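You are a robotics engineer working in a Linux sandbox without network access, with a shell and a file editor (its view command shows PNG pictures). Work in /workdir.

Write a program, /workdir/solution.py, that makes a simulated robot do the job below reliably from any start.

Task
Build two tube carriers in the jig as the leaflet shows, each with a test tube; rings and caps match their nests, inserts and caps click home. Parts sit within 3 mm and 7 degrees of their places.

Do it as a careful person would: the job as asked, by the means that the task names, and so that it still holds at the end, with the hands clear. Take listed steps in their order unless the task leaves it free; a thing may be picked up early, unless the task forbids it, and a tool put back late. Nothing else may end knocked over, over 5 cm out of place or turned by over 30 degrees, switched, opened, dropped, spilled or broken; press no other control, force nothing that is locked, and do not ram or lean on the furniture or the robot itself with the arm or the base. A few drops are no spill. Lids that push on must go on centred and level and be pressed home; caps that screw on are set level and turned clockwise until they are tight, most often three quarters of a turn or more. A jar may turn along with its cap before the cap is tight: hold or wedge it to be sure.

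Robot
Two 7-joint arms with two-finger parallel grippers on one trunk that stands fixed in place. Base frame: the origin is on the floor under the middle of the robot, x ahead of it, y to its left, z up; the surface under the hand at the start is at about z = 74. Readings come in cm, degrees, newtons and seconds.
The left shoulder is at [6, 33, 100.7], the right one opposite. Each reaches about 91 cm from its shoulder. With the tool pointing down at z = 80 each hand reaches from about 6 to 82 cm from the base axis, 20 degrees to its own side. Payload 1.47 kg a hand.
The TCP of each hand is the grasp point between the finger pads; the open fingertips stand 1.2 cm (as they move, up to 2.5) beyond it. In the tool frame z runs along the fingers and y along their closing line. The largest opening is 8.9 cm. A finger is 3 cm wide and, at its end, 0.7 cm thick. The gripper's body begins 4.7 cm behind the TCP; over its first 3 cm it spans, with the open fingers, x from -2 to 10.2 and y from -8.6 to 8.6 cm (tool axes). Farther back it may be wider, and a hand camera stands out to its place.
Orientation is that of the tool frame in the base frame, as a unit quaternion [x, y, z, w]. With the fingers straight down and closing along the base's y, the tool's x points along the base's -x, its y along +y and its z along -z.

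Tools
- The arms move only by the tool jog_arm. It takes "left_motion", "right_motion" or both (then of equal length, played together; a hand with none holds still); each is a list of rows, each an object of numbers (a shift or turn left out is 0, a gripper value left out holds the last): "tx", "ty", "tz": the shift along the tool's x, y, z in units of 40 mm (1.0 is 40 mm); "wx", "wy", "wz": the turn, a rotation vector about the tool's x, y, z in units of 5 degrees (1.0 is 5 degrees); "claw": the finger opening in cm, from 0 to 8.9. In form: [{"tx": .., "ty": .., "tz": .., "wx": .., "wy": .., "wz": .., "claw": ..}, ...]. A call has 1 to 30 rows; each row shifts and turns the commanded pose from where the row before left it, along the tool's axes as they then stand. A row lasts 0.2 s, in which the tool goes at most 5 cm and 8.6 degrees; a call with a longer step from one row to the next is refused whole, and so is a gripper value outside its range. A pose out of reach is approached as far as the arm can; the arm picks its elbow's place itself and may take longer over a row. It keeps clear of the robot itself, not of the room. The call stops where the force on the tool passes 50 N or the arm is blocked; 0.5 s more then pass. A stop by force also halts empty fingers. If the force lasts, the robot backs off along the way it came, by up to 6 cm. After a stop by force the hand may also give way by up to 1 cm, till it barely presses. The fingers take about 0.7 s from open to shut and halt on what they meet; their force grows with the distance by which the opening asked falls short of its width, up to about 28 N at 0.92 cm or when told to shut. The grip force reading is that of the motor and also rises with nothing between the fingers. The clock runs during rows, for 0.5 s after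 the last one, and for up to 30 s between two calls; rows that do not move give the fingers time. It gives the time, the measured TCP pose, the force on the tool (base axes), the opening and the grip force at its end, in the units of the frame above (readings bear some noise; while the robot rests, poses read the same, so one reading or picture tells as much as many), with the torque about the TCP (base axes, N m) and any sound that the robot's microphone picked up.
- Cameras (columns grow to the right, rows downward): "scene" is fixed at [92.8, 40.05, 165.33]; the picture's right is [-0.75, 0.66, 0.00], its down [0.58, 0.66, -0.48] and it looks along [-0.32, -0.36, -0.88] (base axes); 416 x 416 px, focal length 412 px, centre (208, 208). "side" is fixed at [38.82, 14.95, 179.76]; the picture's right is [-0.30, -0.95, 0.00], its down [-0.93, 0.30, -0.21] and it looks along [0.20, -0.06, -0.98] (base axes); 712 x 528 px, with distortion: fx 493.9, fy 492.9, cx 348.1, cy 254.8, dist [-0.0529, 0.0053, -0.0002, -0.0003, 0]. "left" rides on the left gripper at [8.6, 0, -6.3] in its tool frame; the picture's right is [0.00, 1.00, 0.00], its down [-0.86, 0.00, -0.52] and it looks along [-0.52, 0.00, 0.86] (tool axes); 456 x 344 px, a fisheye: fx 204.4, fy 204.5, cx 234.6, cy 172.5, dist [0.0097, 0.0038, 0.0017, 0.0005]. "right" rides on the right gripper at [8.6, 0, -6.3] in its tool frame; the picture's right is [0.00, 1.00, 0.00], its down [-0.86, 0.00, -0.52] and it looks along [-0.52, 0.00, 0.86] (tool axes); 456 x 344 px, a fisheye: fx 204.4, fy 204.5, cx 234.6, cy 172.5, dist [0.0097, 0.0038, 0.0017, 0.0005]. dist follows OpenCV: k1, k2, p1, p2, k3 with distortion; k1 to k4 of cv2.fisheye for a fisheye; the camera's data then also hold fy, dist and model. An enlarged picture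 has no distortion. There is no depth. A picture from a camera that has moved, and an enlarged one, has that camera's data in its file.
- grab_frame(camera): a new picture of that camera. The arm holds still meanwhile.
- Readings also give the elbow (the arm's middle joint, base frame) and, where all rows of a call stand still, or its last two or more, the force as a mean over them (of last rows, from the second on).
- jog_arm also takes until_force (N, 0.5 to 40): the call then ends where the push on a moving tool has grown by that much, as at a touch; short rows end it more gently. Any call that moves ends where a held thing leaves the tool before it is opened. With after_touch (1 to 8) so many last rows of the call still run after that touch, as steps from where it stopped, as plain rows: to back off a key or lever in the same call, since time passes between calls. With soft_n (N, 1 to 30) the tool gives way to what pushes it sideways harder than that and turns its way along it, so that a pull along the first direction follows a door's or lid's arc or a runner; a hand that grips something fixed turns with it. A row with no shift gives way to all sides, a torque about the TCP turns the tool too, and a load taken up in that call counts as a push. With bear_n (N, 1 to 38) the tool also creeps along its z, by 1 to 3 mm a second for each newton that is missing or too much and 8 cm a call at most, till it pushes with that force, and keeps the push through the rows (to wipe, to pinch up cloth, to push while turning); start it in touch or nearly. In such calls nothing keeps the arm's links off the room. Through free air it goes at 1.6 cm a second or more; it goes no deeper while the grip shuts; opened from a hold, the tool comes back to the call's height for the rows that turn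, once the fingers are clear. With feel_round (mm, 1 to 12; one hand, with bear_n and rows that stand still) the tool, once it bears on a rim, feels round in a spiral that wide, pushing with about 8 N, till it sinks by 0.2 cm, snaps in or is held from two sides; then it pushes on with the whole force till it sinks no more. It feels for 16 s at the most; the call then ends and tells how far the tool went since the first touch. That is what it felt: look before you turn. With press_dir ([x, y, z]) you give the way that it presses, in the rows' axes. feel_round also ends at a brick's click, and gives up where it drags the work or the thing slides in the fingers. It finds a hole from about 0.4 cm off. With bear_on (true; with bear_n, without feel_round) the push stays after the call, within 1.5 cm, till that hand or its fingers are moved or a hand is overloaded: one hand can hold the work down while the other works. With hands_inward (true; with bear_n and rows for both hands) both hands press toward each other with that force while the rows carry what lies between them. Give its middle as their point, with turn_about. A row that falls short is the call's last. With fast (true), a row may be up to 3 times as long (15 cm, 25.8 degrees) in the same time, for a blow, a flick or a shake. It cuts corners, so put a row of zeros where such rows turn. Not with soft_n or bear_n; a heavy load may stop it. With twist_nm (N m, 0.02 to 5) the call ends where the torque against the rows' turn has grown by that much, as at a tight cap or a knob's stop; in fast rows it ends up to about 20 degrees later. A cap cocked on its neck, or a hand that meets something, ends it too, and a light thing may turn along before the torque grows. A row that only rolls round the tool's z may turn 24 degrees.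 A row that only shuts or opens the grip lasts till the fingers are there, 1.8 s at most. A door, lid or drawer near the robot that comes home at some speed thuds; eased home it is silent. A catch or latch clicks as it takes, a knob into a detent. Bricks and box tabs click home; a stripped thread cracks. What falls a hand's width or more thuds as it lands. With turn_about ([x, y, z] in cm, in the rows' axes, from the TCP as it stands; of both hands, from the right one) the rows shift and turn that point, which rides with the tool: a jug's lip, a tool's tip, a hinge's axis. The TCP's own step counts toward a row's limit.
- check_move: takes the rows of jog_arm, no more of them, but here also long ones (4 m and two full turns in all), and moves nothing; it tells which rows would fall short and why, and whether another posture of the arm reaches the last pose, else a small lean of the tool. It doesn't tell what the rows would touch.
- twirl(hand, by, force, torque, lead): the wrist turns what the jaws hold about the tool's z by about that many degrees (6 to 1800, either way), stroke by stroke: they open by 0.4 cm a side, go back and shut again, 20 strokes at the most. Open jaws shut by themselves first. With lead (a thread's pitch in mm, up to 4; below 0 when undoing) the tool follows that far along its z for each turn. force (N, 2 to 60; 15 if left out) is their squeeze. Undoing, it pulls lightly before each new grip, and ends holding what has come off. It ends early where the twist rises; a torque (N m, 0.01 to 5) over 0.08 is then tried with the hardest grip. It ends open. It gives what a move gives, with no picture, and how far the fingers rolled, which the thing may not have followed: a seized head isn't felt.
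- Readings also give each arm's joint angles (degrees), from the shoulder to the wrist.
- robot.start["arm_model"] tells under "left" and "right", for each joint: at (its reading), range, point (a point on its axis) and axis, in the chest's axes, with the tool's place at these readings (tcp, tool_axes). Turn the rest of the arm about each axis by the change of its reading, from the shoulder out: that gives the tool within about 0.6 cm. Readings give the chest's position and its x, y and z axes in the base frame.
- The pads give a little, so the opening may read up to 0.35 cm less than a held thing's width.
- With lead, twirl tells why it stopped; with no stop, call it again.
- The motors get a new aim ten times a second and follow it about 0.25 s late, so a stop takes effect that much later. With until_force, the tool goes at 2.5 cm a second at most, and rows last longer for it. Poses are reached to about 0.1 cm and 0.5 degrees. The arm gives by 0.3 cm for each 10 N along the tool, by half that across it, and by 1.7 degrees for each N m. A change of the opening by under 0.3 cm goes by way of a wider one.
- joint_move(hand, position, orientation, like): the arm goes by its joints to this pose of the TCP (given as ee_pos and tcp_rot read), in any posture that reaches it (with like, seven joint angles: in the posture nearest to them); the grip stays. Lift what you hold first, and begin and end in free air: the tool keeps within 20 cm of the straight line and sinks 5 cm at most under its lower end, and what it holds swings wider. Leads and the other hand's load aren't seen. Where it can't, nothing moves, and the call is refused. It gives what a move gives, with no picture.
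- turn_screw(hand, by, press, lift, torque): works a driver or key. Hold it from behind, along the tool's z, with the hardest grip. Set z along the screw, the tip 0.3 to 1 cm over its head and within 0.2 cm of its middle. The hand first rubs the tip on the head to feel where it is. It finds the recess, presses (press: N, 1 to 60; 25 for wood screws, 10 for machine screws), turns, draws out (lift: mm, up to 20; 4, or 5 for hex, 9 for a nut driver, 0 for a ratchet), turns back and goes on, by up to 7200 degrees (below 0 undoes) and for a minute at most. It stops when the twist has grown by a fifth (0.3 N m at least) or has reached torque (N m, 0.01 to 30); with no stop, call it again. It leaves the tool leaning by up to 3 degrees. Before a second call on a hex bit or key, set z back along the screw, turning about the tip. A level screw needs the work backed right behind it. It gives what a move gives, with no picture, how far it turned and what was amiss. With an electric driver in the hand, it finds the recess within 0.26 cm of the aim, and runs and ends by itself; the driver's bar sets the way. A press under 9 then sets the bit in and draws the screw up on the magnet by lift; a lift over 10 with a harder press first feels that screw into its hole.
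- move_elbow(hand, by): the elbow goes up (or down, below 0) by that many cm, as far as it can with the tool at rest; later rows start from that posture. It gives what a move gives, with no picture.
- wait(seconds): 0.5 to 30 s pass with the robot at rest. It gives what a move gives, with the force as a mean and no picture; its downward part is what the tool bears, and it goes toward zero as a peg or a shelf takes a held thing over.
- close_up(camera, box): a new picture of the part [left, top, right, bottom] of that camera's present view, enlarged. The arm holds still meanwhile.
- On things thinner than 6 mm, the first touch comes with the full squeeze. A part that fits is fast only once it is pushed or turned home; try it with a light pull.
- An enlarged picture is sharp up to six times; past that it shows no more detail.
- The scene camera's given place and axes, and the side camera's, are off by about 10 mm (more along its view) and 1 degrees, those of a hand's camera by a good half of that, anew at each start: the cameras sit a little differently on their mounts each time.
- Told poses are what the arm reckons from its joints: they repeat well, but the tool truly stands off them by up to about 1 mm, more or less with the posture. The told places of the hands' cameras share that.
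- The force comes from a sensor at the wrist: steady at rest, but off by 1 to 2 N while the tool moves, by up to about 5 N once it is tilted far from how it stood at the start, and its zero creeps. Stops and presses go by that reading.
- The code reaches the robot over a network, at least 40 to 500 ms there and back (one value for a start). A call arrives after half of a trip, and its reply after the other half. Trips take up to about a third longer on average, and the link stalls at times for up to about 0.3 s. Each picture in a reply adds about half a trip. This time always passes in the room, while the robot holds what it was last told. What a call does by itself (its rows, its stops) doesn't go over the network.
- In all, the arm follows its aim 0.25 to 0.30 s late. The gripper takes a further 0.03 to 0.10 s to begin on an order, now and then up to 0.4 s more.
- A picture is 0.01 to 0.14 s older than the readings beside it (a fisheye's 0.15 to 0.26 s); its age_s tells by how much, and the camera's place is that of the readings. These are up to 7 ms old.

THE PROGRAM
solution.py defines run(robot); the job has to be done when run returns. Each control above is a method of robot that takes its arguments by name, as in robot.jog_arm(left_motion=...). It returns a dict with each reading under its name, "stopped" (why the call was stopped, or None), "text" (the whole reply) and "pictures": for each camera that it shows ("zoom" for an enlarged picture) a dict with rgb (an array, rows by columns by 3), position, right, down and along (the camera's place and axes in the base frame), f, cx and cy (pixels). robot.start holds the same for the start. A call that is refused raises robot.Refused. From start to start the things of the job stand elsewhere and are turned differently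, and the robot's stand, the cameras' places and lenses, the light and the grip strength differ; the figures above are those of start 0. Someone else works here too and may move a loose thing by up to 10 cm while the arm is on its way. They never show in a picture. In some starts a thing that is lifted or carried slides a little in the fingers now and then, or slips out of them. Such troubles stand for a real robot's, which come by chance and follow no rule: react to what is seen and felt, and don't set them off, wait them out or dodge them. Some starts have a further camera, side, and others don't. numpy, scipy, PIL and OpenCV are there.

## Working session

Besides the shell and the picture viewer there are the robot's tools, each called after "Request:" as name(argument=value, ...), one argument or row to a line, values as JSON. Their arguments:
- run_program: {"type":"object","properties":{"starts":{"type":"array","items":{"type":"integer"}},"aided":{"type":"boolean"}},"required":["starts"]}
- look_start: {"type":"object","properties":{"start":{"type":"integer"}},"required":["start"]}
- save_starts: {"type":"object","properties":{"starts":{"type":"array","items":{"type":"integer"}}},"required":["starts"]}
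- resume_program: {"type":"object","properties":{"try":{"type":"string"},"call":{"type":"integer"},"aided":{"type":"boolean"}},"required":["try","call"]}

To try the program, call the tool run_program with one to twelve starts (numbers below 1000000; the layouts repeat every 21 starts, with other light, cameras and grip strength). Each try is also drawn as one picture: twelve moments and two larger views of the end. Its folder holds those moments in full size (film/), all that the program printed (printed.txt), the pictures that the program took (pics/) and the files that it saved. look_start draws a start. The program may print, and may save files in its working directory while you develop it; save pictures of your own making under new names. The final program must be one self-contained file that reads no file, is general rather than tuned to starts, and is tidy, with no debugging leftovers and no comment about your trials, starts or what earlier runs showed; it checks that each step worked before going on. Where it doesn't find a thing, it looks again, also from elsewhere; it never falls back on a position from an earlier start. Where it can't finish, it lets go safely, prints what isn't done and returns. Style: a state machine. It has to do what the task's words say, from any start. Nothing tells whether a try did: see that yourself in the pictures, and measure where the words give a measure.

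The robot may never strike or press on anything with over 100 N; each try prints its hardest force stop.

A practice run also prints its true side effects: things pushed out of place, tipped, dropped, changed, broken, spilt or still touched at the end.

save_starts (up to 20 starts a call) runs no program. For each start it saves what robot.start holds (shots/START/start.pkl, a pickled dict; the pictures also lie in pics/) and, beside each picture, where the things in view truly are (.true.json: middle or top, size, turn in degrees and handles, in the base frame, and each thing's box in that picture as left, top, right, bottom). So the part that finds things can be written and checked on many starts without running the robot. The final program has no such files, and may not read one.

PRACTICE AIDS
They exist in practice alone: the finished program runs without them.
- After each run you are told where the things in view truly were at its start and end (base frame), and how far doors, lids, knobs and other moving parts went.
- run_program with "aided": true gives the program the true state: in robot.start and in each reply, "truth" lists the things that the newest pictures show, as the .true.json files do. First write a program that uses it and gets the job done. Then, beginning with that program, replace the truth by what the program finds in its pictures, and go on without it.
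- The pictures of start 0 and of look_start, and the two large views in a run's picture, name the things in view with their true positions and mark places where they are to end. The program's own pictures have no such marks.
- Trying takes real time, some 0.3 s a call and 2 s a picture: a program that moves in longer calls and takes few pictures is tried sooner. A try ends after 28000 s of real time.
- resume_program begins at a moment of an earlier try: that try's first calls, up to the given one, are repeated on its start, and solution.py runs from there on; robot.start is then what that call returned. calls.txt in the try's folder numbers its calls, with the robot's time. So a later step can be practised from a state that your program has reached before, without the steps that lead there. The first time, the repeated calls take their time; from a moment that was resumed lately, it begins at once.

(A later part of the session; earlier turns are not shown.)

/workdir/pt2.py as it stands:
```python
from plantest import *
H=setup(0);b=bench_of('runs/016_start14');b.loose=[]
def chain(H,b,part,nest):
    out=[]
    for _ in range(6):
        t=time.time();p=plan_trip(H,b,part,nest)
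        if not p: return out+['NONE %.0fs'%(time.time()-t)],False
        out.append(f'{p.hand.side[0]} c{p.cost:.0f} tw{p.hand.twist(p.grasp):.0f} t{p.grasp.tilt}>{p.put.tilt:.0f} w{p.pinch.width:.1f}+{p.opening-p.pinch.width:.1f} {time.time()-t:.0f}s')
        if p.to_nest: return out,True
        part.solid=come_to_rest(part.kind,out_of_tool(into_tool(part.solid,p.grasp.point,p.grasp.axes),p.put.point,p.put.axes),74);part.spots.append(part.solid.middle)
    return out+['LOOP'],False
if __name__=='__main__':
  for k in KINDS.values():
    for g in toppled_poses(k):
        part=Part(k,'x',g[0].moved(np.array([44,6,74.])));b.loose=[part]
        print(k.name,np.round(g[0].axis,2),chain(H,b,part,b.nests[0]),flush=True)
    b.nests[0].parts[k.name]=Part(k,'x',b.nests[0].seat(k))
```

```bash
cd /workdir && cat src/50_bench.py src/60_plan.py
```

```text
# ---------------------------------------------------------------- the bench

@dataclass(eq=False)
class Part:
    kind: Kind
    colour: str
    solid: Solid
    tried: list = field(default_factory=list)       # the grasps that have failed on it
    spots: list = field(default_factory=list)       # the places where it has been set down
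    margin: float = 0.0                             # the room that the fingers should have round it

    def __str__(self):
        return f"{self.colour} {self.kind.name}"


@dataclass(eq=False)
class Nest:
    colour: str
    solid: Solid
    parts: dict = field(default_factory=dict)

    def seat(self, kind):
        """Where a part of this kind belongs."""
        return Solid(kind.shape, self.solid.at(kind.seat))

    def guide(self, kind):
        """What a part of this kind fits onto: a part or the nest itself."""
        return self.parts.get(kind.guide, self)

    def move_to(self, place):
        way = (place - self.solid.base) * [1, 1, 0]
        for thing in [self, *self.parts.values()]:
            thing.solid = thing.solid.moved(way)


class Chart:
    """The bench from above: for each cell, whether bare table shows there."""

    CELL, CORNER, EXTENT = 0.2, np.array([26.0, -68.0]), np.array([80.0, 136.0])

    def __init__(self, views):
        cells = np.indices((self.EXTENT / self.CELL).astype(int)).transpose(1, 2, 0)
        self.places = np.dstack([self.CORNER + cells * self.CELL, np.full(cells.shape[:2], TABLE + TRAY_FLOOR)])
        nearest = np.full(cells.shape[:2], np.inf)
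        self.bare = np.zeros(cells.shape[:2], bool)
        for view in views:
            pixels, distance = view.project(self.places), np.linalg.norm(self.places - view.eye, axis=2)
            better = ((pixels >= 0) & (pixels <= view.size - 1)).all(2) & (distance < nearest)
            nearest[better], self.bare[better] = distance[better], view.coloured(pixels, "table")[better]
        self.seen = np.isfinite(nearest)

    def limits(self):
        """The lowest and the highest x and y of the table."""
        xs, ys = self.places[self.bare.mean(1) > 0.25, 0, 0], self.places[0, self.bare.mean(0) > 0.25, 1]
        return np.array([xs.min(), ys.min()]), np.array([xs.max(), ys.max()])

    def trays(self):
        """The places where a tray's rectangle has tray inside its border and table outside."""
        covered, bare = (self.seen & ~self.bare).astype(np.float32), self.bare.astype(np.float32)
        span = int((np.hypot(*TRAY_SIZE) / 2 + 1.5) / self.CELL)
        offsets = (np.indices((2 * span + 1,) * 2).transpose(1, 2, 0) - span) * self.CELL
        best, headings = np.zeros(covered.shape, np.float32), np.zeros(covered.shape)
        for heading in np.arange(0, 180, 1.5):
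            outside = (abs(offsets @ frame_about(UP, level(heading))[:2, :2]) - np.array(TRAY_SIZE) / 2).max(2)
            inner, outer = (outside < 0) & (outside > -1.2), (outside >= 0) & (outside < 1.2)
            scores = cv2.filter2D(covered, -1, inner / inner.sum()) + cv2.filter2D(bare, -1, outer / outer.sum()) - 1
            headings[scores > best], best = heading, np.maximum(best, scores)
        trays = []
        while best.max() > 0.6:
            cell = np.unravel_index(best.argmax(), best.shape)
            trays.append(slab(self.places[cell], headings[cell], TRAY_SIZE, TRAY_RIM))
            cv2.circle(best, (int(cell[1]), int(cell[0])), span, 0.0, -1)
        return trays

    def leaflet(self, trays):
        """The leaning leaflet, placed by the straight front edge of the largest thing that is not a tray."""
        low, high = self.limits()
        covered = self.seen & ~self.bare & ((self.places[..., :2] > low + 2) & (self.places[..., :2] < high - 2)).all(2)
        for tray in trays:
            covered &= (abs((self.places - tray.origin) @ tray.axes)[..., :2] > tray.high[:2] + 0.5).any(2)
        covered = cv2.morphologyEx(covered.astype(np.uint8), cv2.MORPH_CLOSE, np.ones((5, 5), np.uint8))
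        covered = cv2.morphologyEx(covered, cv2.MORPH_OPEN, np.ones((27, 27), np.uint8))
        _, labels, stats, _ = cv2.connectedComponentsWithStats(covered)
        if len(stats) < 2 or stats[1:, cv2.CC_STAT_AREA].max() * self.CELL ** 2 < 200:
            return None
        points = self.places[labels == 1 + stats[1:, cv2.CC_STAT_AREA].argmax()] * [1, 1, 0] + TABLE * UP
        headings = np.arange(-30, 30, 0.5)
        shallow = [np.ptp(np.percentile(points @ level(heading), [0.2, 6])) for heading in headings]
        heading = headings[np.argmin(shallow)]
        back, across, lean = level(heading), level(heading - 90), np.radians(LEAFLET_LEAN)
        front = np.percentile(points @ back, 0.5)
        ends = points[points @ back < front + 3.5] @ across
        slope = np.sin(lean) * back + np.cos(lean) * UP
        return Block(front * back + TABLE * UP, np.column_stack([across, slope, np.cross(across, slope)]),
                     np.array([ends.min(), 0, -LEAFLET_DEPTH]), np.array([ends.max(), LEAFLET_LENGTH, 0.2]))


class Bench:
    """Where everything on the bench is believed to be."""

    def __init__(self):
        self.nests, self.loose, self.holders = [], [], []
        self.trays, self.leaflet, self.limits = [], None, None

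    def chart(self, views):
        chart = Chart(views)
        self.limits, self.trays = chart.limits(), chart.trays()
        self.leaflet = chart.leaflet(self.trays)

    @property
    def jig(self):
        one, other = (nest.solid.base for nest in self.nests)
        return slab((one + other) / 2, heading_of(other - one), JIG_SIZE, JIG_TOP)

    def floor(self, points):
        """The height of the surface under the point, or under each of the points."""
        heights = [np.zeros(points.shape[:-1])] + [TRAY_FLOOR * tray.covers(points) for tray in self.trays]
        if self.nests:
            heights.append(JIG_TOP * self.jig.covers(points, -0.4))
        return TABLE + np.max(heights, axis=0)

    def on_table(self, point, margin=0.0):
        return bool(np.all((point[:2] > self.limits[0] + margin) & (point[:2] < self.limits[1] - margin)))

    def in_reach(self, point):
        """Whether the point is over the table and not under or on the leaflet."""
        return self.on_table(point) and not (self.leaflet and self.leaflet.hides((point - UP)[None], point + 40 * UP)[0])

    def solids(self, *but):
        """The solids on the bench, without those of the given parts and nests."""
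        things = self.loose + [thing for nest in self.nests for thing in [nest, *nest.parts.values()]]
        return [thing.solid for thing in things if thing not in but] + self.holders

    def blockers(self, near, *but):
        """What may stand in a camera's way near the point."""
        return [solid for solid in self.solids(*but) if apart(solid.middle, near) < 13]

    def obstacles(self, *but):
        """Points on everything that a hand must keep clear of."""
        points = [solid.skin() for solid in self.solids(*but)] + [tray.top(0.22, rim=0.5) for tray in self.trays]
        if self.nests:
            points.append(self.jig.top(0.45))
        if self.leaflet:
            face = self.leaflet.top(1.0)
            points += [face, self.leaflet.top(1.0, rim=0) * [1, 1, 0] + (TABLE + 0.3) * UP]
        return np.vstack(points or [np.zeros((1, 3))])


# ---------------------------------------------------------------- planning

TWISTS = np.arange(-140, 141, 10)
TILTS = (0, -8, 8, -16, 16, -24, 24, -32, 32, -42, -52, -60)
CORNERS = np.array(list(itertools.product((0, 1), repeat=3)))


def boxes_for(closed, opening, held=None):
    """The hand's boxes, with the fingers swept from one opening to the other, and a box round what it holds."""
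    boxes = np.concatenate([hand_boxes(opening), finger_boxes(closed)[[0, 4]]])
    if held is not None:
        boxes = np.concatenate([boxes, [[held.skin().min(0), held.skin().max(0)]]])
    return boxes


def box_corners(pose, boxes):
    return pose.point + boxes[:, CORNERS, np.arange(3)].reshape(-1, 3) @ pose.axes.T


def lowest(pose, boxes):
    return box_corners(pose, boxes)[:, 2].min()


def clearance(pose, boxes, obstacles, limits=None):
    """The least distance, up to 3 cm, from the boxes to the obstacles and to the walls round the table."""
    corners = box_corners(pose, boxes)
    points = obstacles[((obstacles > corners.min(0) - 3) & (obstacles < corners.max(0) + 3)).all(1)]
    points = ((points - pose.point) @ pose.axes)[:, None]
    gaps = np.maximum(np.maximum(boxes[:, 0] - points, points - boxes[:, 1]), 0)
    gap = np.sqrt((gaps ** 2).sum(2).min(initial=9.0))
    if limits is None:
        return gap
    return min(gap, (limits[1] - corners[:, :2]).min(), corners[:, 1].min() - limits[0][1])


def crowding(gap):
    """The cost of passing something this closely."""
    return np.inf if gap < 0.12 else 6 * max(1 - gap, 0) ** 2 + 0.3 * max(2 - gap, 0)


def path(hand, bench, goal, boxes, headroom, but=()):
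    """Poses up, across and down to the goal, crossing as low as the obstacles and the headroom allow."""
    start, obstacles = hand.pose, bench.obstacles(*but)
    for height in np.arange(min(start.point[2], goal.point[2]), TABLE + 36, 1.0):
        up, over = (pose.moved(max(height - pose.point[2], 0) * UP) for pose in (start, goal))
        first, last = hand.drawn_in(up, start, goal), hand.drawn_in(over, start, goal)
        across = hand.route(first, last)
        steps = (pose for a, b in zip([first, *across], across) for pose in [a, *straight(a, b, 2.0)])
        if all(lowest(pose, boxes) > TABLE + headroom and clearance(pose, boxes, obstacles) > 1.2 for pose in steps):
            break
    rise = straight(start, up, 3.0) + [up] if up.point[2] > start.point[2] else []
    sink = [over] + straight(over, goal, 3.0) if over.point[2] > goal.point[2] else []
    return [hand.drawn_in(pose, start, goal) for pose in rise + across + sink]


def viewpoint(hand, bench, target, twist, tilt, distance):
    """A pose, clear above everything, whose camera looks at the target about as asked."""
    eye, axes = hand.lens_mount
    boxes, obstacles = hand_boxes(8.9), bench.obstacles()
    for farther, lean in sorted(itertools.product(range(0, 16, 2), range(-24, 48, 8)), key=lambda c: 3 * c[0] + abs(c[1])):
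        pose = Pose(target, hand.bearing(target) + 180 + twist * (1 - abs(lean) / 60), np.clip(tilt - lean, -50, 0))
        pose = pose.moved(-pose.axes @ (eye + (distance + farther) * axes[:, 2]))
        if hand.reaches(pose) and lowest(pose, boxes) > TABLE + 9.3 and clearance(pose, boxes, obstacles, bench.limits) > 2:
            return pose
    return None


def grip_pose(point, depth, heading, tilt, width, aside=0.0, lean=0.0):
    """The pose whose pads reach `depth` past the point, with the point amid the pads' stretch at its height.

    Depth and height count along a line that leans toward the heading by `lean`.
    """
    back, _, down = tool_axes(heading, -lean).T
    slant, way = np.radians(max(abs(tilt + lean), 0.01)), 1 if tilt + lean >= 0 else -1
    ahead = (min(depth / np.tan(slant), 2 * PAD * np.cos(slant)) - min(depth * np.tan(slant), 3)) / 2
    corner = point + depth * down + (way * ahead + aside) * back
    return Pose(corner - tool_axes(heading, tilt) @ [way * PAD, 0, tip_depth(width)], heading, tilt)


@dataclass
class Pinch:
    """A way for the pads to meet a part. One that is not `square` only serves to move the part as it lies."""

    cost: float
    point: np.ndarray
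    depth: float
    width: float
    heading: float
    lean: float = 0.0
    square: bool = True
    tilts: tuple = TILTS
    spares: tuple = ((1.5, 0), (0.8, 0.7), (0.55, 2.5))      # how much wider the fingers come, and the cost of that


def pinches(hand, bench, part):
    kind, solid, shape = part.kind, part.solid, part.kind.shape
    if abs(solid.axis[2]) < 0.7:
        point, along, floor = solid.at(kind.side_grip), heading_of(solid.axis), bench.floor(solid.middle)
        for turn in (0, 180):
            yield Pinch(0, point, min(point[2] - floor - 0.12, 1.0), shape.width_at(kind.side_grip), along + turn)
            yield Pinch(6, solid.middle, 0.45, shape.width_at(shape.height / 2), along + turn, square=False)
            if abs(solid.axis[2]) < 0.3:
                yield Pinch(2, solid.middle, 0.45, shape.height, along + turn + 90, square=False)
        return
    up = solid.axis * np.sign(solid.axis[2])
    top = solid.middle + up * shape.height / 2
    if solid.axis[2] > 0:
        below, depth, width = shape.height - kind.grip, kind.depth, kind.width
    else:
        below, depth, width = 0.5, 0.45, shape.width_at(0.7)
    for heading in hand.bearing(top) + 180 + TWISTS:
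        lean, askew = np.degrees([np.arctan2(up @ level(heading), up[2]), abs(np.arcsin(up @ level(heading + 90)))])
        if askew < 20:
            yield Pinch(askew / 4, top - below * up, depth, width, heading, lean)
            for cost, hold in ((2.5, 0.8), (5, 0.42)):
                if hold < below + depth - 0.2:
                    yield Pinch(askew / 4 + cost, top - hold / 2 * up, hold / 2, width, heading, lean)
        for side in (90, -90) if kind.wall and up[2] > 0.99 else ():
            point = top - 0.17 * UP + (shape.radius - kind.wall / 2 + 0.05) * level(heading + side)
            yield Pinch(1, point, 0.17, kind.wall, heading, square=False, tilts=(-42,), spares=((0.5, 0),))


def grasps(hand, bench, part):
    """(cost, pose, pinch) for the ways in which the hand might take the part, not yet checked for room."""
    for pinch in pinches(hand, bench, part):
        for tilt in pinch.tilts:
            asides = {0: (0, -0.7, 0.7, -1.1, 1.1), TILTS[-1]: (0, 0.8 * pinch.depth)}.get(tilt, (0,))
            asides = asides if part.solid.axis[2] > 0.7 or tilt == 0 else (0, -0.5, 0.5)
            for aside in asides if abs(tilt + pinch.lean) < 65 else ():
                pose = grip_pose(pinch.point, pinch.depth, pinch.heading, tilt, pinch.width, aside, pinch.lean)
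                if hand.reaches(pose, 0.1):
                    strain = 6 * max(1 - hand.slack(pose), 0) + (hand.twist(pose) / 110) ** 2
                    yield pinch.cost + abs(tilt + pinch.lean) / 10 + 2 * abs(aside) ** 3 + strain, pose, pinch


def upright_tilt(kind, held):
    """The tool's tilt at which the held part stands upright."""
    tilt = np.degrees(np.arctan2(-held.axis[0], -held.axis[2]))
    return wrap(tilt + 180) if kind.symmetric and abs(tilt + 15) > 90 else tilt


def put_pose(held, place, heading, tilt):
    """The pose that has the held solid's middle over the place and its lowest point at the place's height."""
    solid = out_of_tool(held, np.zeros(3), tool_axes(heading, tilt))
    return Pose(place - [*solid.middle[:2], solid.skin()[:, 2].min()], heading, tilt)


def best_put(hand, bench, part, held, width, place, tilt, nest=None, avoid=()):
    """(cost, pose) for the best way to put the held part at the place with this tilt."""
    best = np.inf, None
    if not -64 < tilt < 36:
        return best
    stack = [nest, *nest.parts.values()] if nest else []
    others, boxes = bench.obstacles(part, *stack), boxes_for(width, min(width + RELEASE, 8.9))
    under = np.vstack([thing.solid.skin() for thing in stack] or [np.zeros((1, 3))])
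    first = put_pose(held, place, 0, tilt)
    if lowest(first, boxes) < bench.floor(place) + 0.08 or clearance(first, boxes, under) < 0.03:
        return best
    for twist in sorted(TWISTS, key=abs):
        pose = put_pose(held, place, hand.bearing(place) + 180 + twist, tilt)
        cost = (twist / 110) ** 2 + sum(2.0 for heading in avoid if abs(wrap(pose.heading - heading)) < 40)
        axis = pose.axes @ held.axis
        if abs(axis[2]) < 0.7 and not part.kind.symmetric:       # a lying part is best taken from its top
            cost += 1.5 * (1 + axis[0])
        if cost < best[0] and hand.reaches(pose) and hand.reaches(pose.moved(5 * UP)):
            eye = pose.point + pose.axes @ hand.lens_mount[0] + 2 * UP
            sight = circle(2.0, 1.0, 1.0) + place
            cost += crowding(clearance(pose, boxes, others, bench.limits) - 0.3)
            cost += 4 * sum(solid.hides(sight, eye).mean() for solid in bench.blockers(place, part, *stack))
            best = min(best, (cost, pose), key=lambda option: option[0])
    return best


def hover_pose(hand, bench, held, put, guide, lift):
    """A pose near the put pose and above it, from where the camera sees the guide past the held part."""
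    boxes, obstacles, best = boxes_for(hand.opening, hand.opening, held), bench.obstacles(), (np.inf, put.moved(lift * UP))
    ahead, left = level(put.heading), level(put.heading + 90)
    for higher, forward, aside in itertools.product((0, 1.5, 3), np.arange(0, 4.1, 0.5), (0, -1.5, 1.5, -3, 3)):
        way = higher * UP + forward * ahead + aside * left
        pose, cost = put.moved(lift * UP + way), 0.05 * np.linalg.norm(way * [1, 1, 1.5]) + 0.03 * abs(aside)
        if cost < best[0] and hand.reaches(pose):
            eye = pose.point + pose.axes @ hand.lens_mount[0]
            points, _, weights = guide.edges(eye, 0.3)
            hidden = out_of_tool(held, pose.point, pose.axes).hides(points, eye)
            for low, high in finger_boxes(hand.opening):
                hidden |= Block(pose.point, pose.axes, low, high).hides(points, eye)
            cost += weights @ hidden / weights.sum()
            if cost < best[0] and clearance(pose, boxes, obstacles, bench.limits) > 0.7:
                best = cost, pose
    return best[1]


def free_place(hands, bench, part, near, *but):
    """A new, bare spot for the part, near the point, that both hands reach and that leaves room for a hand."""
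    obstacles = bench.obstacles(*but)[::5]
    places = [np.array([x, y, TABLE]) for x in range(38, 62, 2) for y in range(-24, 25, 2)]
    places = [place for place in places if bench.floor(place) == TABLE]

    def cost(place):
        room = np.hypot(*(obstacles - place)[:, :2].T).min()
        far = max(apart(place, hand.shoulder) for hand in hands)
        stale = sum(max(7 - apart(place, spot), 0) for spot in part.spots)
        return 10 * max(9 - room, 0) + 3 * max(far - 64, 0) + stale + 0.1 * apart(place, near)

    return min(places, key=cost)


@dataclass
class Plan:
    """One trip of a part: to its nest, or to a spot on the table from where it can be taken in a better way."""

    cost: float
    hand: Hand
    part: Part
    nest: Nest
    grasp: Pose
    pinch: Pinch
    opening: float
    place: np.ndarray
    put: Pose
    to_nest: bool


def destinations(part, nest, spot, pose, pinch):
    """(cost, place, tool's tilt) for where a part taken in this way may go, and be better off there."""
    kind = part.kind
    tilt = upright_tilt(kind, into_tool(part.solid, pose.point, pose.axes))
    if pinch.square:
        if nest:
            yield 0, nest.seat(kind).base, tilt
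        leans = ((8, 0), (10, kind.tipping / 2), (13, kind.tipping), (20, 90), (23, 115 if kind.tipping < 45 else 100))
        for (cost, lean), way in itertools.product(leans, (1, -1)):
            if lean < max(abs(wrap(pose.tilt - tilt)) - 15, 90):
                yield cost, spot, wrap(tilt + way * lean)
    yield 10 + angle_between(part.solid.axis, UP) / 9, spot, pose.tilt


def plan_trip(hands, bench, part, nest=None, best=None):
    """The cheapest trip for the part toward the nest, or without a nest out of the way, unless `best` is cheaper."""
    obstacles, floor = bench.obstacles(part), bench.floor(part.solid.middle)
    obstacles = obstacles[np.linalg.norm(obstacles - part.solid.middle, axis=1) < 38]
    spot = free_place(hands, bench, part, part.solid.middle, *[part] * (nest is not None))
    options = [(cost + sum(1.5 for old in part.tried if abs(wrap(pose.heading - old.heading)) < 35), hand, pose, pinch)
               for hand in hands for cost, pose, pinch in grasps(hand, bench, part)]
    bound, puts = best.cost if best else np.inf, {}
    for cost, hand, pose, pinch in sorted(options, key=lambda option: option[0]):
        ends = [end for end in destinations(part, nest, spot, pose, pinch) if cost + end[0] < bound and -64 < end[2] < 36]
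        if not ends or lowest(pose, hand_boxes(pinch.width)) < floor + 0.05:
            continue
        room, opening = np.inf, None
        for spare, extra in pinch.spares:
            if extra < min(room, bound - cost):
                wide = min(pinch.width + spare, 8.9)
                gap = clearance(pose, boxes_for(pinch.width, wide), obstacles, bench.limits)
                room, opening = min((room, opening or 0), (crowding(gap) + extra + 25 * (gap < part.margin), wide))
        held = into_tool(part.solid, pose.point, pose.axes)
        for extra, place, tilt in ends:
            if cost + room + extra < bound:
                key = (hand.side, round(tilt), extra, pinch.width, *np.round(held.middle * 5), round(held.axis[0], 1))
                if key not in puts:
                    puts[key] = best_put(hand, bench, part, held, pinch.width, place, tilt, None if extra else nest)
                if cost + room + extra + puts[key][0] < bound:
                    bound = cost + room + extra + puts[key][0]
                    best = Plan(bound, hand, part, nest, pose, pinch, opening, place, puts[key][1], not extra)
        if cost >= bound:
            break
    return best
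```

```bash
cd /workdir && cat src/55_search.py; cat pt4.py
```

```text
# ---------------------------------------------------------------- finding things

CLEAR, SURE, LIKELY, FAIR, POSSIBLE = 0.66, 0.56, 0.45, 0.35, 0.28        # qualities of fits
WIDE = (7, 5, 3.5, 2.5, 1.6, 1.2, 1.0, 1.0)      # search widths for a fit from a rough guess


def colour_share(view, solid, colour, blockers=()):
    """The share of the solid's surface in view that has this colour."""
    if solid.shape.clear and abs(solid.axis @ unit(view.eye - solid.middle)) > 0.9:
        colour = "shaded white"       # the label is seen from within
    points = solid.faces(view.eye, 0.25)
    points = points[view.shows(points, blockers)]
    return float(view.coloured(view.project(points), colour).mean()) if len(points) else 0.0


def colour_match(view, solid, colour, blockers=()):
    """A factor on a fit's quality for its colour. Steel mirrors its surroundings over much of its surface."""
    return min(1.0, colour_share(view, solid, colour, blockers) / (0.45 if colour == "steel" else 0.7))


def standing_out(view, solid):
    """The share of the solid's surroundings in the picture whose colour differs from that of its surface."""
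    if solid.shape.clear and abs(solid.axis[2]) > 0.7:
        return 1.0
    surface = view.project(solid.faces(view.eye, 0.15 if solid.shape.clear else 0.25))
    hull = cv2.convexHull((surface if solid.shape.clear else view.project(solid.skin())).astype(np.float32))[:, 0]
    around = np.vstack([np.linspace(a, b, int(np.linalg.norm(b - a)) + 1) for a, b in zip(hull, np.roll(hull, -1, 0))])
    around += unit(around - hull.mean(0)) * 0.35 / view.pixel_size(solid.middle)
    mirroring = view.coloured(surface, "table")
    own = np.median(view.tints(surface if mirroring.mean() > 0.75 else surface[~mirroring]), axis=1)
    unlike = abs(np.transpose(view.tints(around)) - own) > [0.06 + 0.4 * abs(own[0] - 0.1), 0.15, 0.08 + 2 * abs(own[0] - 0.22)]
    return float(unlike.any(1).mean())


def smoothness(view, solid, blockers=()):
    """The share of the solid's surface that shows no edges but its own. Print has a low one."""
    points, pixel = solid.faces(view.eye, 0.13), view.pixel_size(solid.middle)
    pixels, own = view.project(points[view.shows(points, blockers)]), view.project(solid.edges(view.eye, 0.08)[0])
    pixels = pixels[cdist(pixels, own).min(1) > max(0.15 / pixel, 3)]
    if len(pixels) < 10:
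        return 1.0
    steps = [np.subtract(*(view.tints(pixels + side * way * 0.06 / pixel)[2] for side in (1, -1))) for way in np.eye(2)]
    return float((np.hypot(*steps) < 0.2).mean())


def likeness(view, solid, blockers):
    """A factor on a fit's quality for how much the picture shows a thing of its own there."""
    return (0.4 + 0.6 * standing_out(view, solid)) * min(1.0, smoothness(view, solid, blockers) / 0.85) ** 1.5


def locate(view, solid, colour, reach, spread, blockers=(), axes=np.eye(3), depths=(0,)):
    """The best fit of a solid of this colour within `reach` of where it is expected, tried at each depth."""
    best, ray = Fit(solid, 0.0, 0.0, np.eye(3)), unit(solid.middle - view.eye)
    for depth in depths:
        for _, guess in slide(view, solid.moved(depth * ray), reach, blockers, 2):
            fit = refine(view, guess, spread, blockers, axes)
            fit.quality *= colour_match(view, fit.solid, colour, blockers)
            best = max(best, fit, key=lambda f: f.quality)
    return best


def locate_held(view, hand, expected, colour):
    """The fit of a part between the fingers, where it may have slid or swung."""
    colour = "shaded white" if colour == "white" else colour
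    best = locate(view, expected, colour, 0.35, [0.12, 0.15, 0.08, 0.5, 2, 0.5], axes=hand.axes)
    if best.quality > CLEAR:
        return best
    best.quality += 0.06
    pads, across = hand.point + (tip_depth(hand.opening) - 0.4) * hand.axes[:, 2], hand.axes[:, 1]
    for swing, sag in itertools.product(range(-40, 41, 10), (0, 0.5, 1.0)):
        swung = expected.turned(Rotation.from_rotvec(np.radians(swing) * across), pads).moved(-sag * UP)
        for _, guess in slide(view, swung, 1.5):
            if abs((guess.middle - hand.point) @ across) < 0.45:
                fit = refine(view, guess, [0.3, 0.15, 0.4, 0.5, 8, 0.5], axes=hand.axes, widths=WIDE)
                fit.quality *= min(colour_match(view, fit.solid, colour), fit.in_view / 0.4)
                best = max(best, fit, key=lambda f: f.quality)
    return best


def hollowness(view, kind, solid):
    """How much darker the middle of the solid's plain end looks than its rim, or None if that end is turned away."""
    end = solid.middle + solid.axis * kind.plain_end * solid.shape.height / 2
    if unit(view.eye - end) @ solid.axis * kind.plain_end < 0.25:
        return None
    frame, radius = frame_about(solid.axis, level(0)), solid.shape.radius
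    rings = [end + circle(share * radius, 0, 0.05) @ frame.T for share in (0.45, 0.91)]
    rings = [ring[view.shows(ring)] for ring in rings]
    if min(map(len, rings)) < 10:
        return None
    middle, rim = (np.mean(view.tints(view.project(ring))[2]) for ring in rings)
    return float(rim - middle)


def tinge(view, solid, blockers=()):
    """How much pinker and lighter than its surroundings the round end of a clear solid looks, or None if it is hidden."""
    points = np.array([solid.at(height) for height in np.arange(0.4, 1.6, 0.08)])
    points, across = points[view.shows(points, blockers)], unit(np.cross(solid.axis, view.eye - solid.middle))
    if len(points) < 5:
        return None
    inside, outside = (np.mean([view.tints(view.project(points + share * solid.shape.radius * across)) for share in shares], axis=0)
                       for shares in ((-0.55, 0, 0.55), (-1.55, -1.4, 1.4, 1.55)))
    _, green, light = np.median(inside - outside, axis=1)
    return float(0.05 * np.clip(light, -0.2, 0.5) - green)


def reversed_solid(solid):
    """The solid turned end for end about its core."""
    return Solid(solid.shape, solid.at(2 * solid.shape.core), -solid.axis)


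def trust(view, kind, solid, blockers=()):
    """A factor on a fit's quality for whether the picture bears out which end of the part is which."""
    if solid.shape.clear and solid.axis[2] < 0.9:
        own, other = tinge(view, solid, blockers), tinge(view, reversed_solid(solid), blockers)
        if own is None:
            return 0.6 if other and other > 0.04 else 0.9
        return 0.5 if other and other > own else float(np.clip(0.5 + 12 * own, 0.5, 1.25))
    hollow = hollowness(view, kind, solid)
    return 1.0 if hollow is None else 1.1 if hollow < kind.relief else 0.6


def edge_length(view, solid):
    return solid.edges(view.eye, 0.1)[2].sum() * 0.1


def evidence(view, fit):
    """A measure for comparing unlike poses: one that accounts for more edges counts for more, and so does standing upright."""
    return fit.quality * np.sqrt(edge_length(view, fit.solid)) * (1.08 if fit.solid.axis[2] > 0.995 else 1.0)


def rough_matches(view, bench, kind, colour, place):
    """(score, solid) for poses near the place that match the picture, best first. A clear part is matched by its label."""
    shape = kind.shape.label or kind.shape
    floor, leans = bench.floor(place), np.arange(0, 91 if kind.symmetric or kind.shape.label else 181, 18)
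    heights = np.arange(max(floor - 0.6 * (floor > TABLE + 1), place[2] - 3.5), place[2] + 2.5, 1.4)
    axes = [np.cos(lean) * UP + np.sin(lean) * level(heading) for lean in np.radians(leans)
            for heading in np.linspace(0, 360, int(19 * np.sin(lean)) + 1, endpoint=False)]
    matches = []
    for axis, height in itertools.product(axes, heights):
        solid = centred(shape, place, axis).resting_on(height)
        solid = centred(shape, view.on_level(view.project(place), solid.middle[2]), axis)
        weight = np.sqrt(edge_length(view, solid))
        for score, guess in slide(view, solid, 4.0, peaks=2, cell=0.08, colour=colour):
            turn = np.cross(unit(solid.middle - view.eye), unit(guess.middle - view.eye))
            matches.append((score * weight, guess.turned(Rotation.from_rotvec(turn), guess.middle)))
    return sorted(matches, key=lambda match: -match[0])


def wholes(kind, solid):
    """The poses of the whole part that go with a match: either way round if only its label was matched."""
    whole = Solid(kind.shape, solid.at(solid.shape.core - kind.shape.core), solid.axis)
    return [whole, reversed_solid(whole)] if kind.shape.label else [whole]


def lookalikes(view, solid):
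    """Poses that look much like this one from the view's eye: reversed, mirrored in depth, level or upright."""
    core = solid.at(solid.shape.core)
    ray = unit(core - view.eye)
    axes = [solid.axis, 2 * (solid.axis @ ray) * ray - solid.axis, unit(solid.axis - ray * solid.axis[2] / ray[2])]
    return [Solid(solid.shape, core + depth * ray - solid.shape.core * axis, axis)
            for axis in [*axes, *-np.array(axes), UP] for depth in (0, -0.8, 0.8)]


def locate_anyhow(view, bench, kind, colour, place, *but):
    """The best fit of a part that rests in any way within 4 cm of the place, on the bench or on other things."""
    known, props, spread = bench.blockers(place, *but), cKDTree(bench.obstacles(*but)), [0.5, 0.5, 0.8, 12, 12, 12]

    def may_be_there(solid, slack):
        skin = solid.skin()
        height = (skin[:, 2] - bench.floor(skin)).min()
        rests = height > -slack - 0.3 and (height < slack or props.query(skin, distance_upper_bound=slack)[0].min() < slack)
        doubled = any(other.shape is solid.shape and apart(other.middle, solid.middle) < 1.2 for other in known)
        return rests and not doubled and bench.in_reach(solid.middle)

    def fitted(solid):
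        for widths in (WIDE, WIDE[2:]):
            fit = refine(view, solid, spread, known, widths=widths)
            solid = fit.solid
        fit.quality *= min(colour_match(view, solid, colour, known), fit.in_view / 0.5) * may_be_there(solid, 0.6)
        fit.quality *= likeness(view, solid, known) * trust(view, kind, solid, known)
        return fit

    matches = rough_matches(view, bench, kind, colour, place)
    matches = (match for match in matches if any(may_be_there(one, 1.1) for one in wholes(kind, match[1])))
    matches = sorted(itertools.islice(matches, 150), key=lambda match: -match[0] * colour_match(view, match[1], colour))
    fits = [fitted(one) for _, solid in matches[:24] for one in wholes(kind, refine(view, solid, spread, known, widths=WIDE).solid)]
    best = max(fits, key=lambda fit: evidence(view, fit), default=Fit(Solid(kind.shape, place), 0.0, 0.0, np.eye(3)))
    if best.quality < POSSIBLE / 2:
        return best
    rivals = [fitted(guess) for other in lookalikes(view, best.solid) for _, guess in slide(view, other, 2.0, cell=0.05)]
    best = max([best] + rivals, key=lambda fit: evidence(view, fit))
    best.solid = settled(view, kind, best.solid, bench.floor(best.solid.middle))
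    return best


def settled(view, kind, solid, floor):
    """The solid upright if it nearly is, and on the floor if it nearly is, at the same place in the picture."""
    axis = -solid.axis if kind.symmetric and solid.axis[2] < 0 else solid.axis
    solid = centred(solid.shape, solid.middle, np.sign(axis[2]) * UP if abs(axis[2]) > 0.996 else axis)
    height = solid.resting_on(floor).middle[2]
    if solid.middle[2] - height < 0.3:
        return centred(solid.shape, view.on_level(view.project(solid.middle), height), solid.axis)
    return solid


def identify(view, bench, kind, colour, place, *but):
    """The best fit of a part of this kind, in any posture, near the place in a close picture."""
    fits = search([view], bench, kind.shape, colour, known=bench.solids(*but))[:1]
    for fit in fits:
        fit.quality *= trust(view, kind, fit.solid)
    if not fits or fits[0].quality < CLEAR:
        fits.append(locate_anyhow(view, bench, kind, colour, place, *but))
    return max(fits, key=lambda fit: evidence(view, fit))


def corroborate(view, bench, kind, colour, solid, eye):
    """The fit to a second picture of a solid that was seen from the eye, and so is least sure along that line."""
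    ray, blockers = unit(solid.middle - eye), bench.blockers(solid.middle)
    fits = [locate(view, solid.moved(depth * ray), colour, 0.4, [0.15, 0.15, 0.5, 5, 5, 5], blockers, frame_about(ray, UP))
            for depth in (0, -0.6, 0.6, -1.2, 1.2)]
    for fit in fits:
        fit.quality *= min(fit.in_view / 0.4, 1.0) * trust(view, kind, fit.solid, blockers)
        fit.solid = settled(view, kind, fit.solid, bench.floor(fit.solid.middle))
    return max(fits, key=lambda fit: fit.quality)


def toppled_poses(kind):
    """The ways other than upright in which a part rests on a level surface, with its middle over the origin."""
    shape, poses = kind.shape, []
    corners = shape.profile - [0, shape.height / 2]
    hull = cv2.convexHull(np.vstack([corners, corners * [-1, 1]]).astype(np.float32))[:, 0].astype(float)
    for a, b in zip(hull, np.roll(hull, -1, 0)):
        way = unit(b - a)
        outward, upward = way[::-1] * [1, -1] * np.sign(a @ (way[::-1] * [1, -1]))
        stable = np.linalg.norm(b - a) > 0.6 and a @ way < 0.2 and b @ way > -0.2
        if stable and outward > -0.01 and -0.9 < upward < (0.9 if kind.symmetric else 1.1):
            headings = range(0, 1 if outward < 0.01 else 180 if kind.symmetric else 360, 15)
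            axes = [outward * level(heading) - upward * UP for heading in headings]
            poses.append([centred(shape, np.zeros(3), axis).resting_on(0) for axis in axes])
    return poses


def come_to_rest(kind, solid, floor):
    """The pose into which the solid falls when it is let go on a level floor."""
    axis = -solid.axis if kind.symmetric and solid.axis[2] < 0 else solid.axis
    lean = angle_between(axis, UP)
    if lean < kind.tipping + 3:
        return centred(solid.shape, solid.middle, UP).resting_on(floor)
    outward, _, upward = min((poses[0].axis for poses in toppled_poses(kind)), key=lambda other: abs(angle_between(other, UP) - lean))
    return centred(solid.shape, solid.middle, outward * level(heading_of(axis)) + upward * UP).resting_on(floor)


def seeds(view, shape, colour, pitch):
    """Pixels about `pitch` apart that have enough edges of this colour round them for the shape."""
    pixel = view.pixel_size(view.on_level(view.size / 2, TABLE))
    pixels = np.indices(view.size[::-1]).transpose(1, 2, 0)[..., ::-1]
    tinted = cv2.dilate(view.coloured(pixels, colour).astype(np.uint8), np.ones((3, 3), np.uint8)) > 0
    edges = tinted & (np.linalg.norm(view.slopes(1)[0], axis=2) > 0.55)
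    window, step = int((2 * shape.radius + pitch) / pixel), max(int(pitch / pixel), 3)
    counts = cv2.boxFilter(edges.astype(np.float32), -1, (window, window), normalize=False)
    grid = np.s_[step // 2::step, step // 2::step]
    return pixels[grid][counts[grid] > 7 * shape.radius / pixel]


def search(views, bench, shape, colour, poses=None, floor=None, known=(), depths=(0,)):
    """Fits of the shape, upright or in one of the poses, best first. Places that the known solids take up are left out."""
    floor, poses, guesses = floor or bench.floor, poses or [Solid(shape, np.zeros(3))], []
    for view in views:
        for pixel in seeds(view, shape, colour, 1.6):
            place = view.on_level(pixel, TABLE + poses[0].middle[2])
            place = view.on_level(pixel, floor(place) + poses[0].middle[2])
            hidden = bench.leaflet and bench.leaflet.hides(place[None], view.eye)[0]
            if hidden or not bench.on_table(place) or any(overlap(shape, place, solid, 1.2) for solid in known):
                continue
            matches = [match for pose in poses for match in slide(view, pose.moved(place - pose.middle), 0.9)]
            score, solid = max(matches, key=lambda match: match[0], default=(0.0, None))
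            if score > 0.25 and colour_share(view, solid, colour) > 0.25:
                guesses.append((score, view, solid))
    fits, tried = [], []
    for _, view, solid in sorted(guesses, key=lambda guess: -guess[0]):
        if len(tried) < 30 and all(apart(solid.middle, place) > 0.6 for place in tried):
            tried.append(solid.middle)
            place = view.on_level(view.project(solid.middle), floor(solid.middle) + poses[0].middle[2])
            fits.append(judge(views, solid.moved(place - solid.middle), colour, known, depths))
    fits = [fit for fit in fits if not any(overlap(shape, fit.solid.middle, solid) for solid in known)]
    return sorted(fits, key=lambda fit: -fit.quality)


def judge(views, solid, colour, known=(), depths=(0,)):
    """The solid's fit to all the views that show it: its mean pose and its mean quality."""
    blockers = [other for other in known if apart(other.middle, solid.middle) < 8]
    spread = [0.3, 0.3, 0.02 + max(depths) / 2, 0, 0, 0 if abs(solid.axis[2]) > 0.99 else 10]
    views = [view for view in views if view.shows(solid.middle[None])[0]]
    fits = [locate(view, solid, colour, 0.5, spread, blockers, depths=depths) for view in views]
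    weights = np.array([fit.in_view ** 4 for fit in fits])
    if weights.sum() < 0.1:
        return Fit(solid, 0.0, 0.0, np.eye(3))
    qualities = np.array([fit.quality * likeness(view, fit.solid, blockers) for view, fit in zip(views, fits)])
    says = weights * qualities ** 4 + 1e-9
    solid = Solid(solid.shape, says @ [fit.solid.base for fit in fits] / says.sum(), unit(says @ [fit.solid.axis for fit in fits]))
    return Fit(solid, float(weights @ qualities / (weights.sum() + 0.1)), float(weights.max()), np.eye(3))


def sighting(views, bench, thing):
    """The solid of the part or the nest as the views show it about where it is believed to be, or None."""
    blockers = bench.blockers(thing.solid.middle, thing)
    fits = [locate(view, thing.solid, thing.colour, 0.7, [0.3, 0.3, 0.1, 2, 2, 0], blockers) for view in views]
    best = max(fits, key=lambda fit: fit.quality, default=None)
    return best.solid if best and best.quality > LIKELY else None


def is_placed(kind, solid, seat):
    """Whether the solid is in its seat or, if it has yet to click, just above it."""
    off = solid.middle - seat.middle
    upright = angle_between(solid.axis, seat.axis) < (8 if kind.sways else 5)
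    return upright and np.hypot(*off[:2]) < (0.6 if kind.sways else 0.42) and -0.23 < off[2] < (0.8 if kind.clicks else 0.3)


def overlap(shape, middle, solid, tolerance=0.3):
    """Whether a shape with this middle would take up the solid's place."""
    along = np.clip((middle - solid.base) @ solid.axis, 0, solid.shape.height)
    return apart(middle, solid.at(along)) < shape.radius + solid.shape.radius - tolerance


def find_nests(views, bench):
    """The best pair of a yellow and a blue nest that lie as far apart as the jig has them."""
    colours = KINDS["cap"].colours
    found = [[fit for view in views
              for fit in search([view], bench, NEST, colour, floor=lambda _: TABLE + JIG_TOP, depths=(-1.5, 0, 1.5))]
             for colour in colours]
    pairs = [pair for pair in itertools.product(*found) if min(fit.quality for fit in pair) > 0.2
             and abs(apart(pair[0].solid.base, pair[1].solid.base) - NEST_GAP) < 2.5]
    best = max(pairs, key=lambda pair: pair[0].quality + pair[1].quality, default=())
    return [Nest(colour, Solid(NEST, np.array([*fit.solid.base[:2], TABLE + JIG_TOP]))) for colour, fit in zip(colours, best)]


def find_holders(views, bench):
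    """The empty tube holders that are part of one of the trays."""
    pairs = [[judge(views, Solid(HOLDER, tray.origin + tray.axes @ [way * x, way * y, TRAY_FLOOR]), "black") for x, y in HOLDER_PLACES]
             for tray in bench.trays for way in (1, -1)]
    pairs = [pair for pair in pairs if pair[0].quality + pair[1].quality > 0.5]
    return [fit.solid for fit in max(pairs, key=lambda pair: pair[0].quality + pair[1].quality, default=[])]


def fit_mount(camera, sightings, nests):
    """Solves for the camera's mount and the nests' places from (view, nest, fit) sightings, and gives the misfit."""
    terms = []
    for view, nest, fit in sightings:
        seen = (fit.solid.middle - view.eye) @ view.axes
        spread = np.linalg.inv(view.axes.T @ fit.information @ view.axes) + 0.025 ** 2 * np.eye(3) + np.outer(seen, seen) * 0.006 ** 2
        terms.append((view, nests.index(nest), seen, np.linalg.cholesky(np.linalg.inv(spread)).T))
    believed = np.array([nest.solid.middle for nest in nests])

    def misfits(values):
        turn, places = Rotation.from_rotvec(values[3:6]).as_matrix(), values[6:].reshape(-1, 3)
        found = [root @ (((places[index] - view.told_eye) @ view.told_axes - values[:3]) @ turn - seen)
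                 for view, index, seen, root in terms]
        return np.concatenate([*found, values[:6] / [0.4, 0.4, 0.8, 0.012, 0.012, 0.012],
                               ((places - believed) / [3, 3, 0.02]).ravel()])

    solution = least_squares(misfits, np.concatenate([camera.mount, believed.ravel()]), loss="soft_l1", f_scale=2)
    camera.mount = solution.x[:6]
    for nest, place in zip(nests, solution.x[6:].reshape(-1, 3)):
        nest.move_to(place)
    return float(np.sqrt(np.mean(solution.fun[:3 * len(terms)] ** 2)))


from pt2 import *
for r,m,ax in(('runs/021_start5',[73.5,-7.6,74.64],[-.89,-.45,0]),('runs/021_start7',[46.6,-24.5,74.64],[.83,.56,0])):
    b=bench_of(r);K=list(KINDS.values())
    for kk in K[:6]:
        for nest in b.nests[:1 if kk.name=='tube' else 2]:
            p=[p for p in b.loose if p.kind is kk][0];b.loose.remove(p);p.solid=nest.seat(kk);nest.parts[kk.name]=p
    part=[p for p in b.loose if p.kind is K[5]][0];part.solid=centred(K[5].shape,np.array(m),unit(ax));print(chain(H,b,part,b.nests[1]))
```

```bash
cd /workdir && ls runs/022_start46 | head -80 | tr '\n' ' '; echo; cat pt2.py; python3 pt4.py
```

```text
calls.txt film film.png log.txt o001_inspect_foot.jpg o002_align_foot.jpg o003_check_foot.jpg o004_inspect_foot.jpg o005_align_foot.jpg o006_check_foot.jpg o007_inspect_ball.jpg o008_align_ball.jpg o009_check_ball.jpg o010_inspect_ball.jpg o011_align_ball.jpg o012_check_ball.jpg o013_inspect_body.jpg o014_align_body.jpg o015_check_body.jpg o016_inspect_body.jpg o017_align_body.jpg o018_check_body.jpg o019_inspect_mark.jpg o020_align_mark.jpg o021_check_mark.jpg o022_inspect_mark.jpg o023_align_mark.jpg o024_check_mark.jpg o025_inspect_inse.jpg o026_align_inse.jpg o027_check_inse.jpg o028_inspect_inse.jpg o029_align_inse.jpg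 o030_check_inse.jpg o031_inspect_tube.jpg o032_align_tube.jpg o033_check_tube.jpg o034_inspect_tube.jpg o035_align_tube.jpg o036_check_tube.jpg o037_inspect_cap.jpg o038_align_cap.jpg o039_check_cap.jpg o040_inspect_cap.jpg o041_align_cap.jpg o042_check_cap.jpg o043_review_cap.jpg pics printed.txt solution.py 
from plantest import *
H=setup(0);b=bench_of('runs/016_start14');b.loose=[]
def chain(H,b,part,nest):
    out=[]
    for _ in range(6):
        t=time.time();p=plan_trip(H,b,part,nest)
        if not p: return out+['NONE %.0fs'%(time.time()-t)],False
        out.append(f'{p.hand.side[0]} c{p.cost:.0f} tw{p.hand.twist(p.grasp):.0f} t{p.grasp.tilt}>{p.put.tilt:.0f} w{p.pinch.width:.1f}+{p.opening-p.pinch.width:.1f} {time.time()-t:.0f}s')
        if p.to_nest: return out,True
        part.solid=come_to_rest(part.kind,out_of_tool(into_tool(part.solid,p.grasp.point,p.grasp.axes),p.put.point,p.put.axes),74);part.spots.append(part.solid.middle)
    return out+['LOOP'],False
if __name__=='__main__':
  for k in KINDS.values():
    for g in toppled_poses(k):
        part=Part(k,'x',g[0].moved(np.array([44,6,74.])));b.loose=[part]
        print(k.name,np.round(g[0].axis,2),chain(H,b,part,b.nests[0]),flush=True)
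    b.nests[0].parts[k.name]=Part(k,'x',b.nests[0].seat(k))
(['NONE 2s'], False)
(['r c23 tw-68 t0>0 w7.5+1.4 1s', 'r c5 tw137 t32>-58 w1.3+1.5 0s'], True)
```

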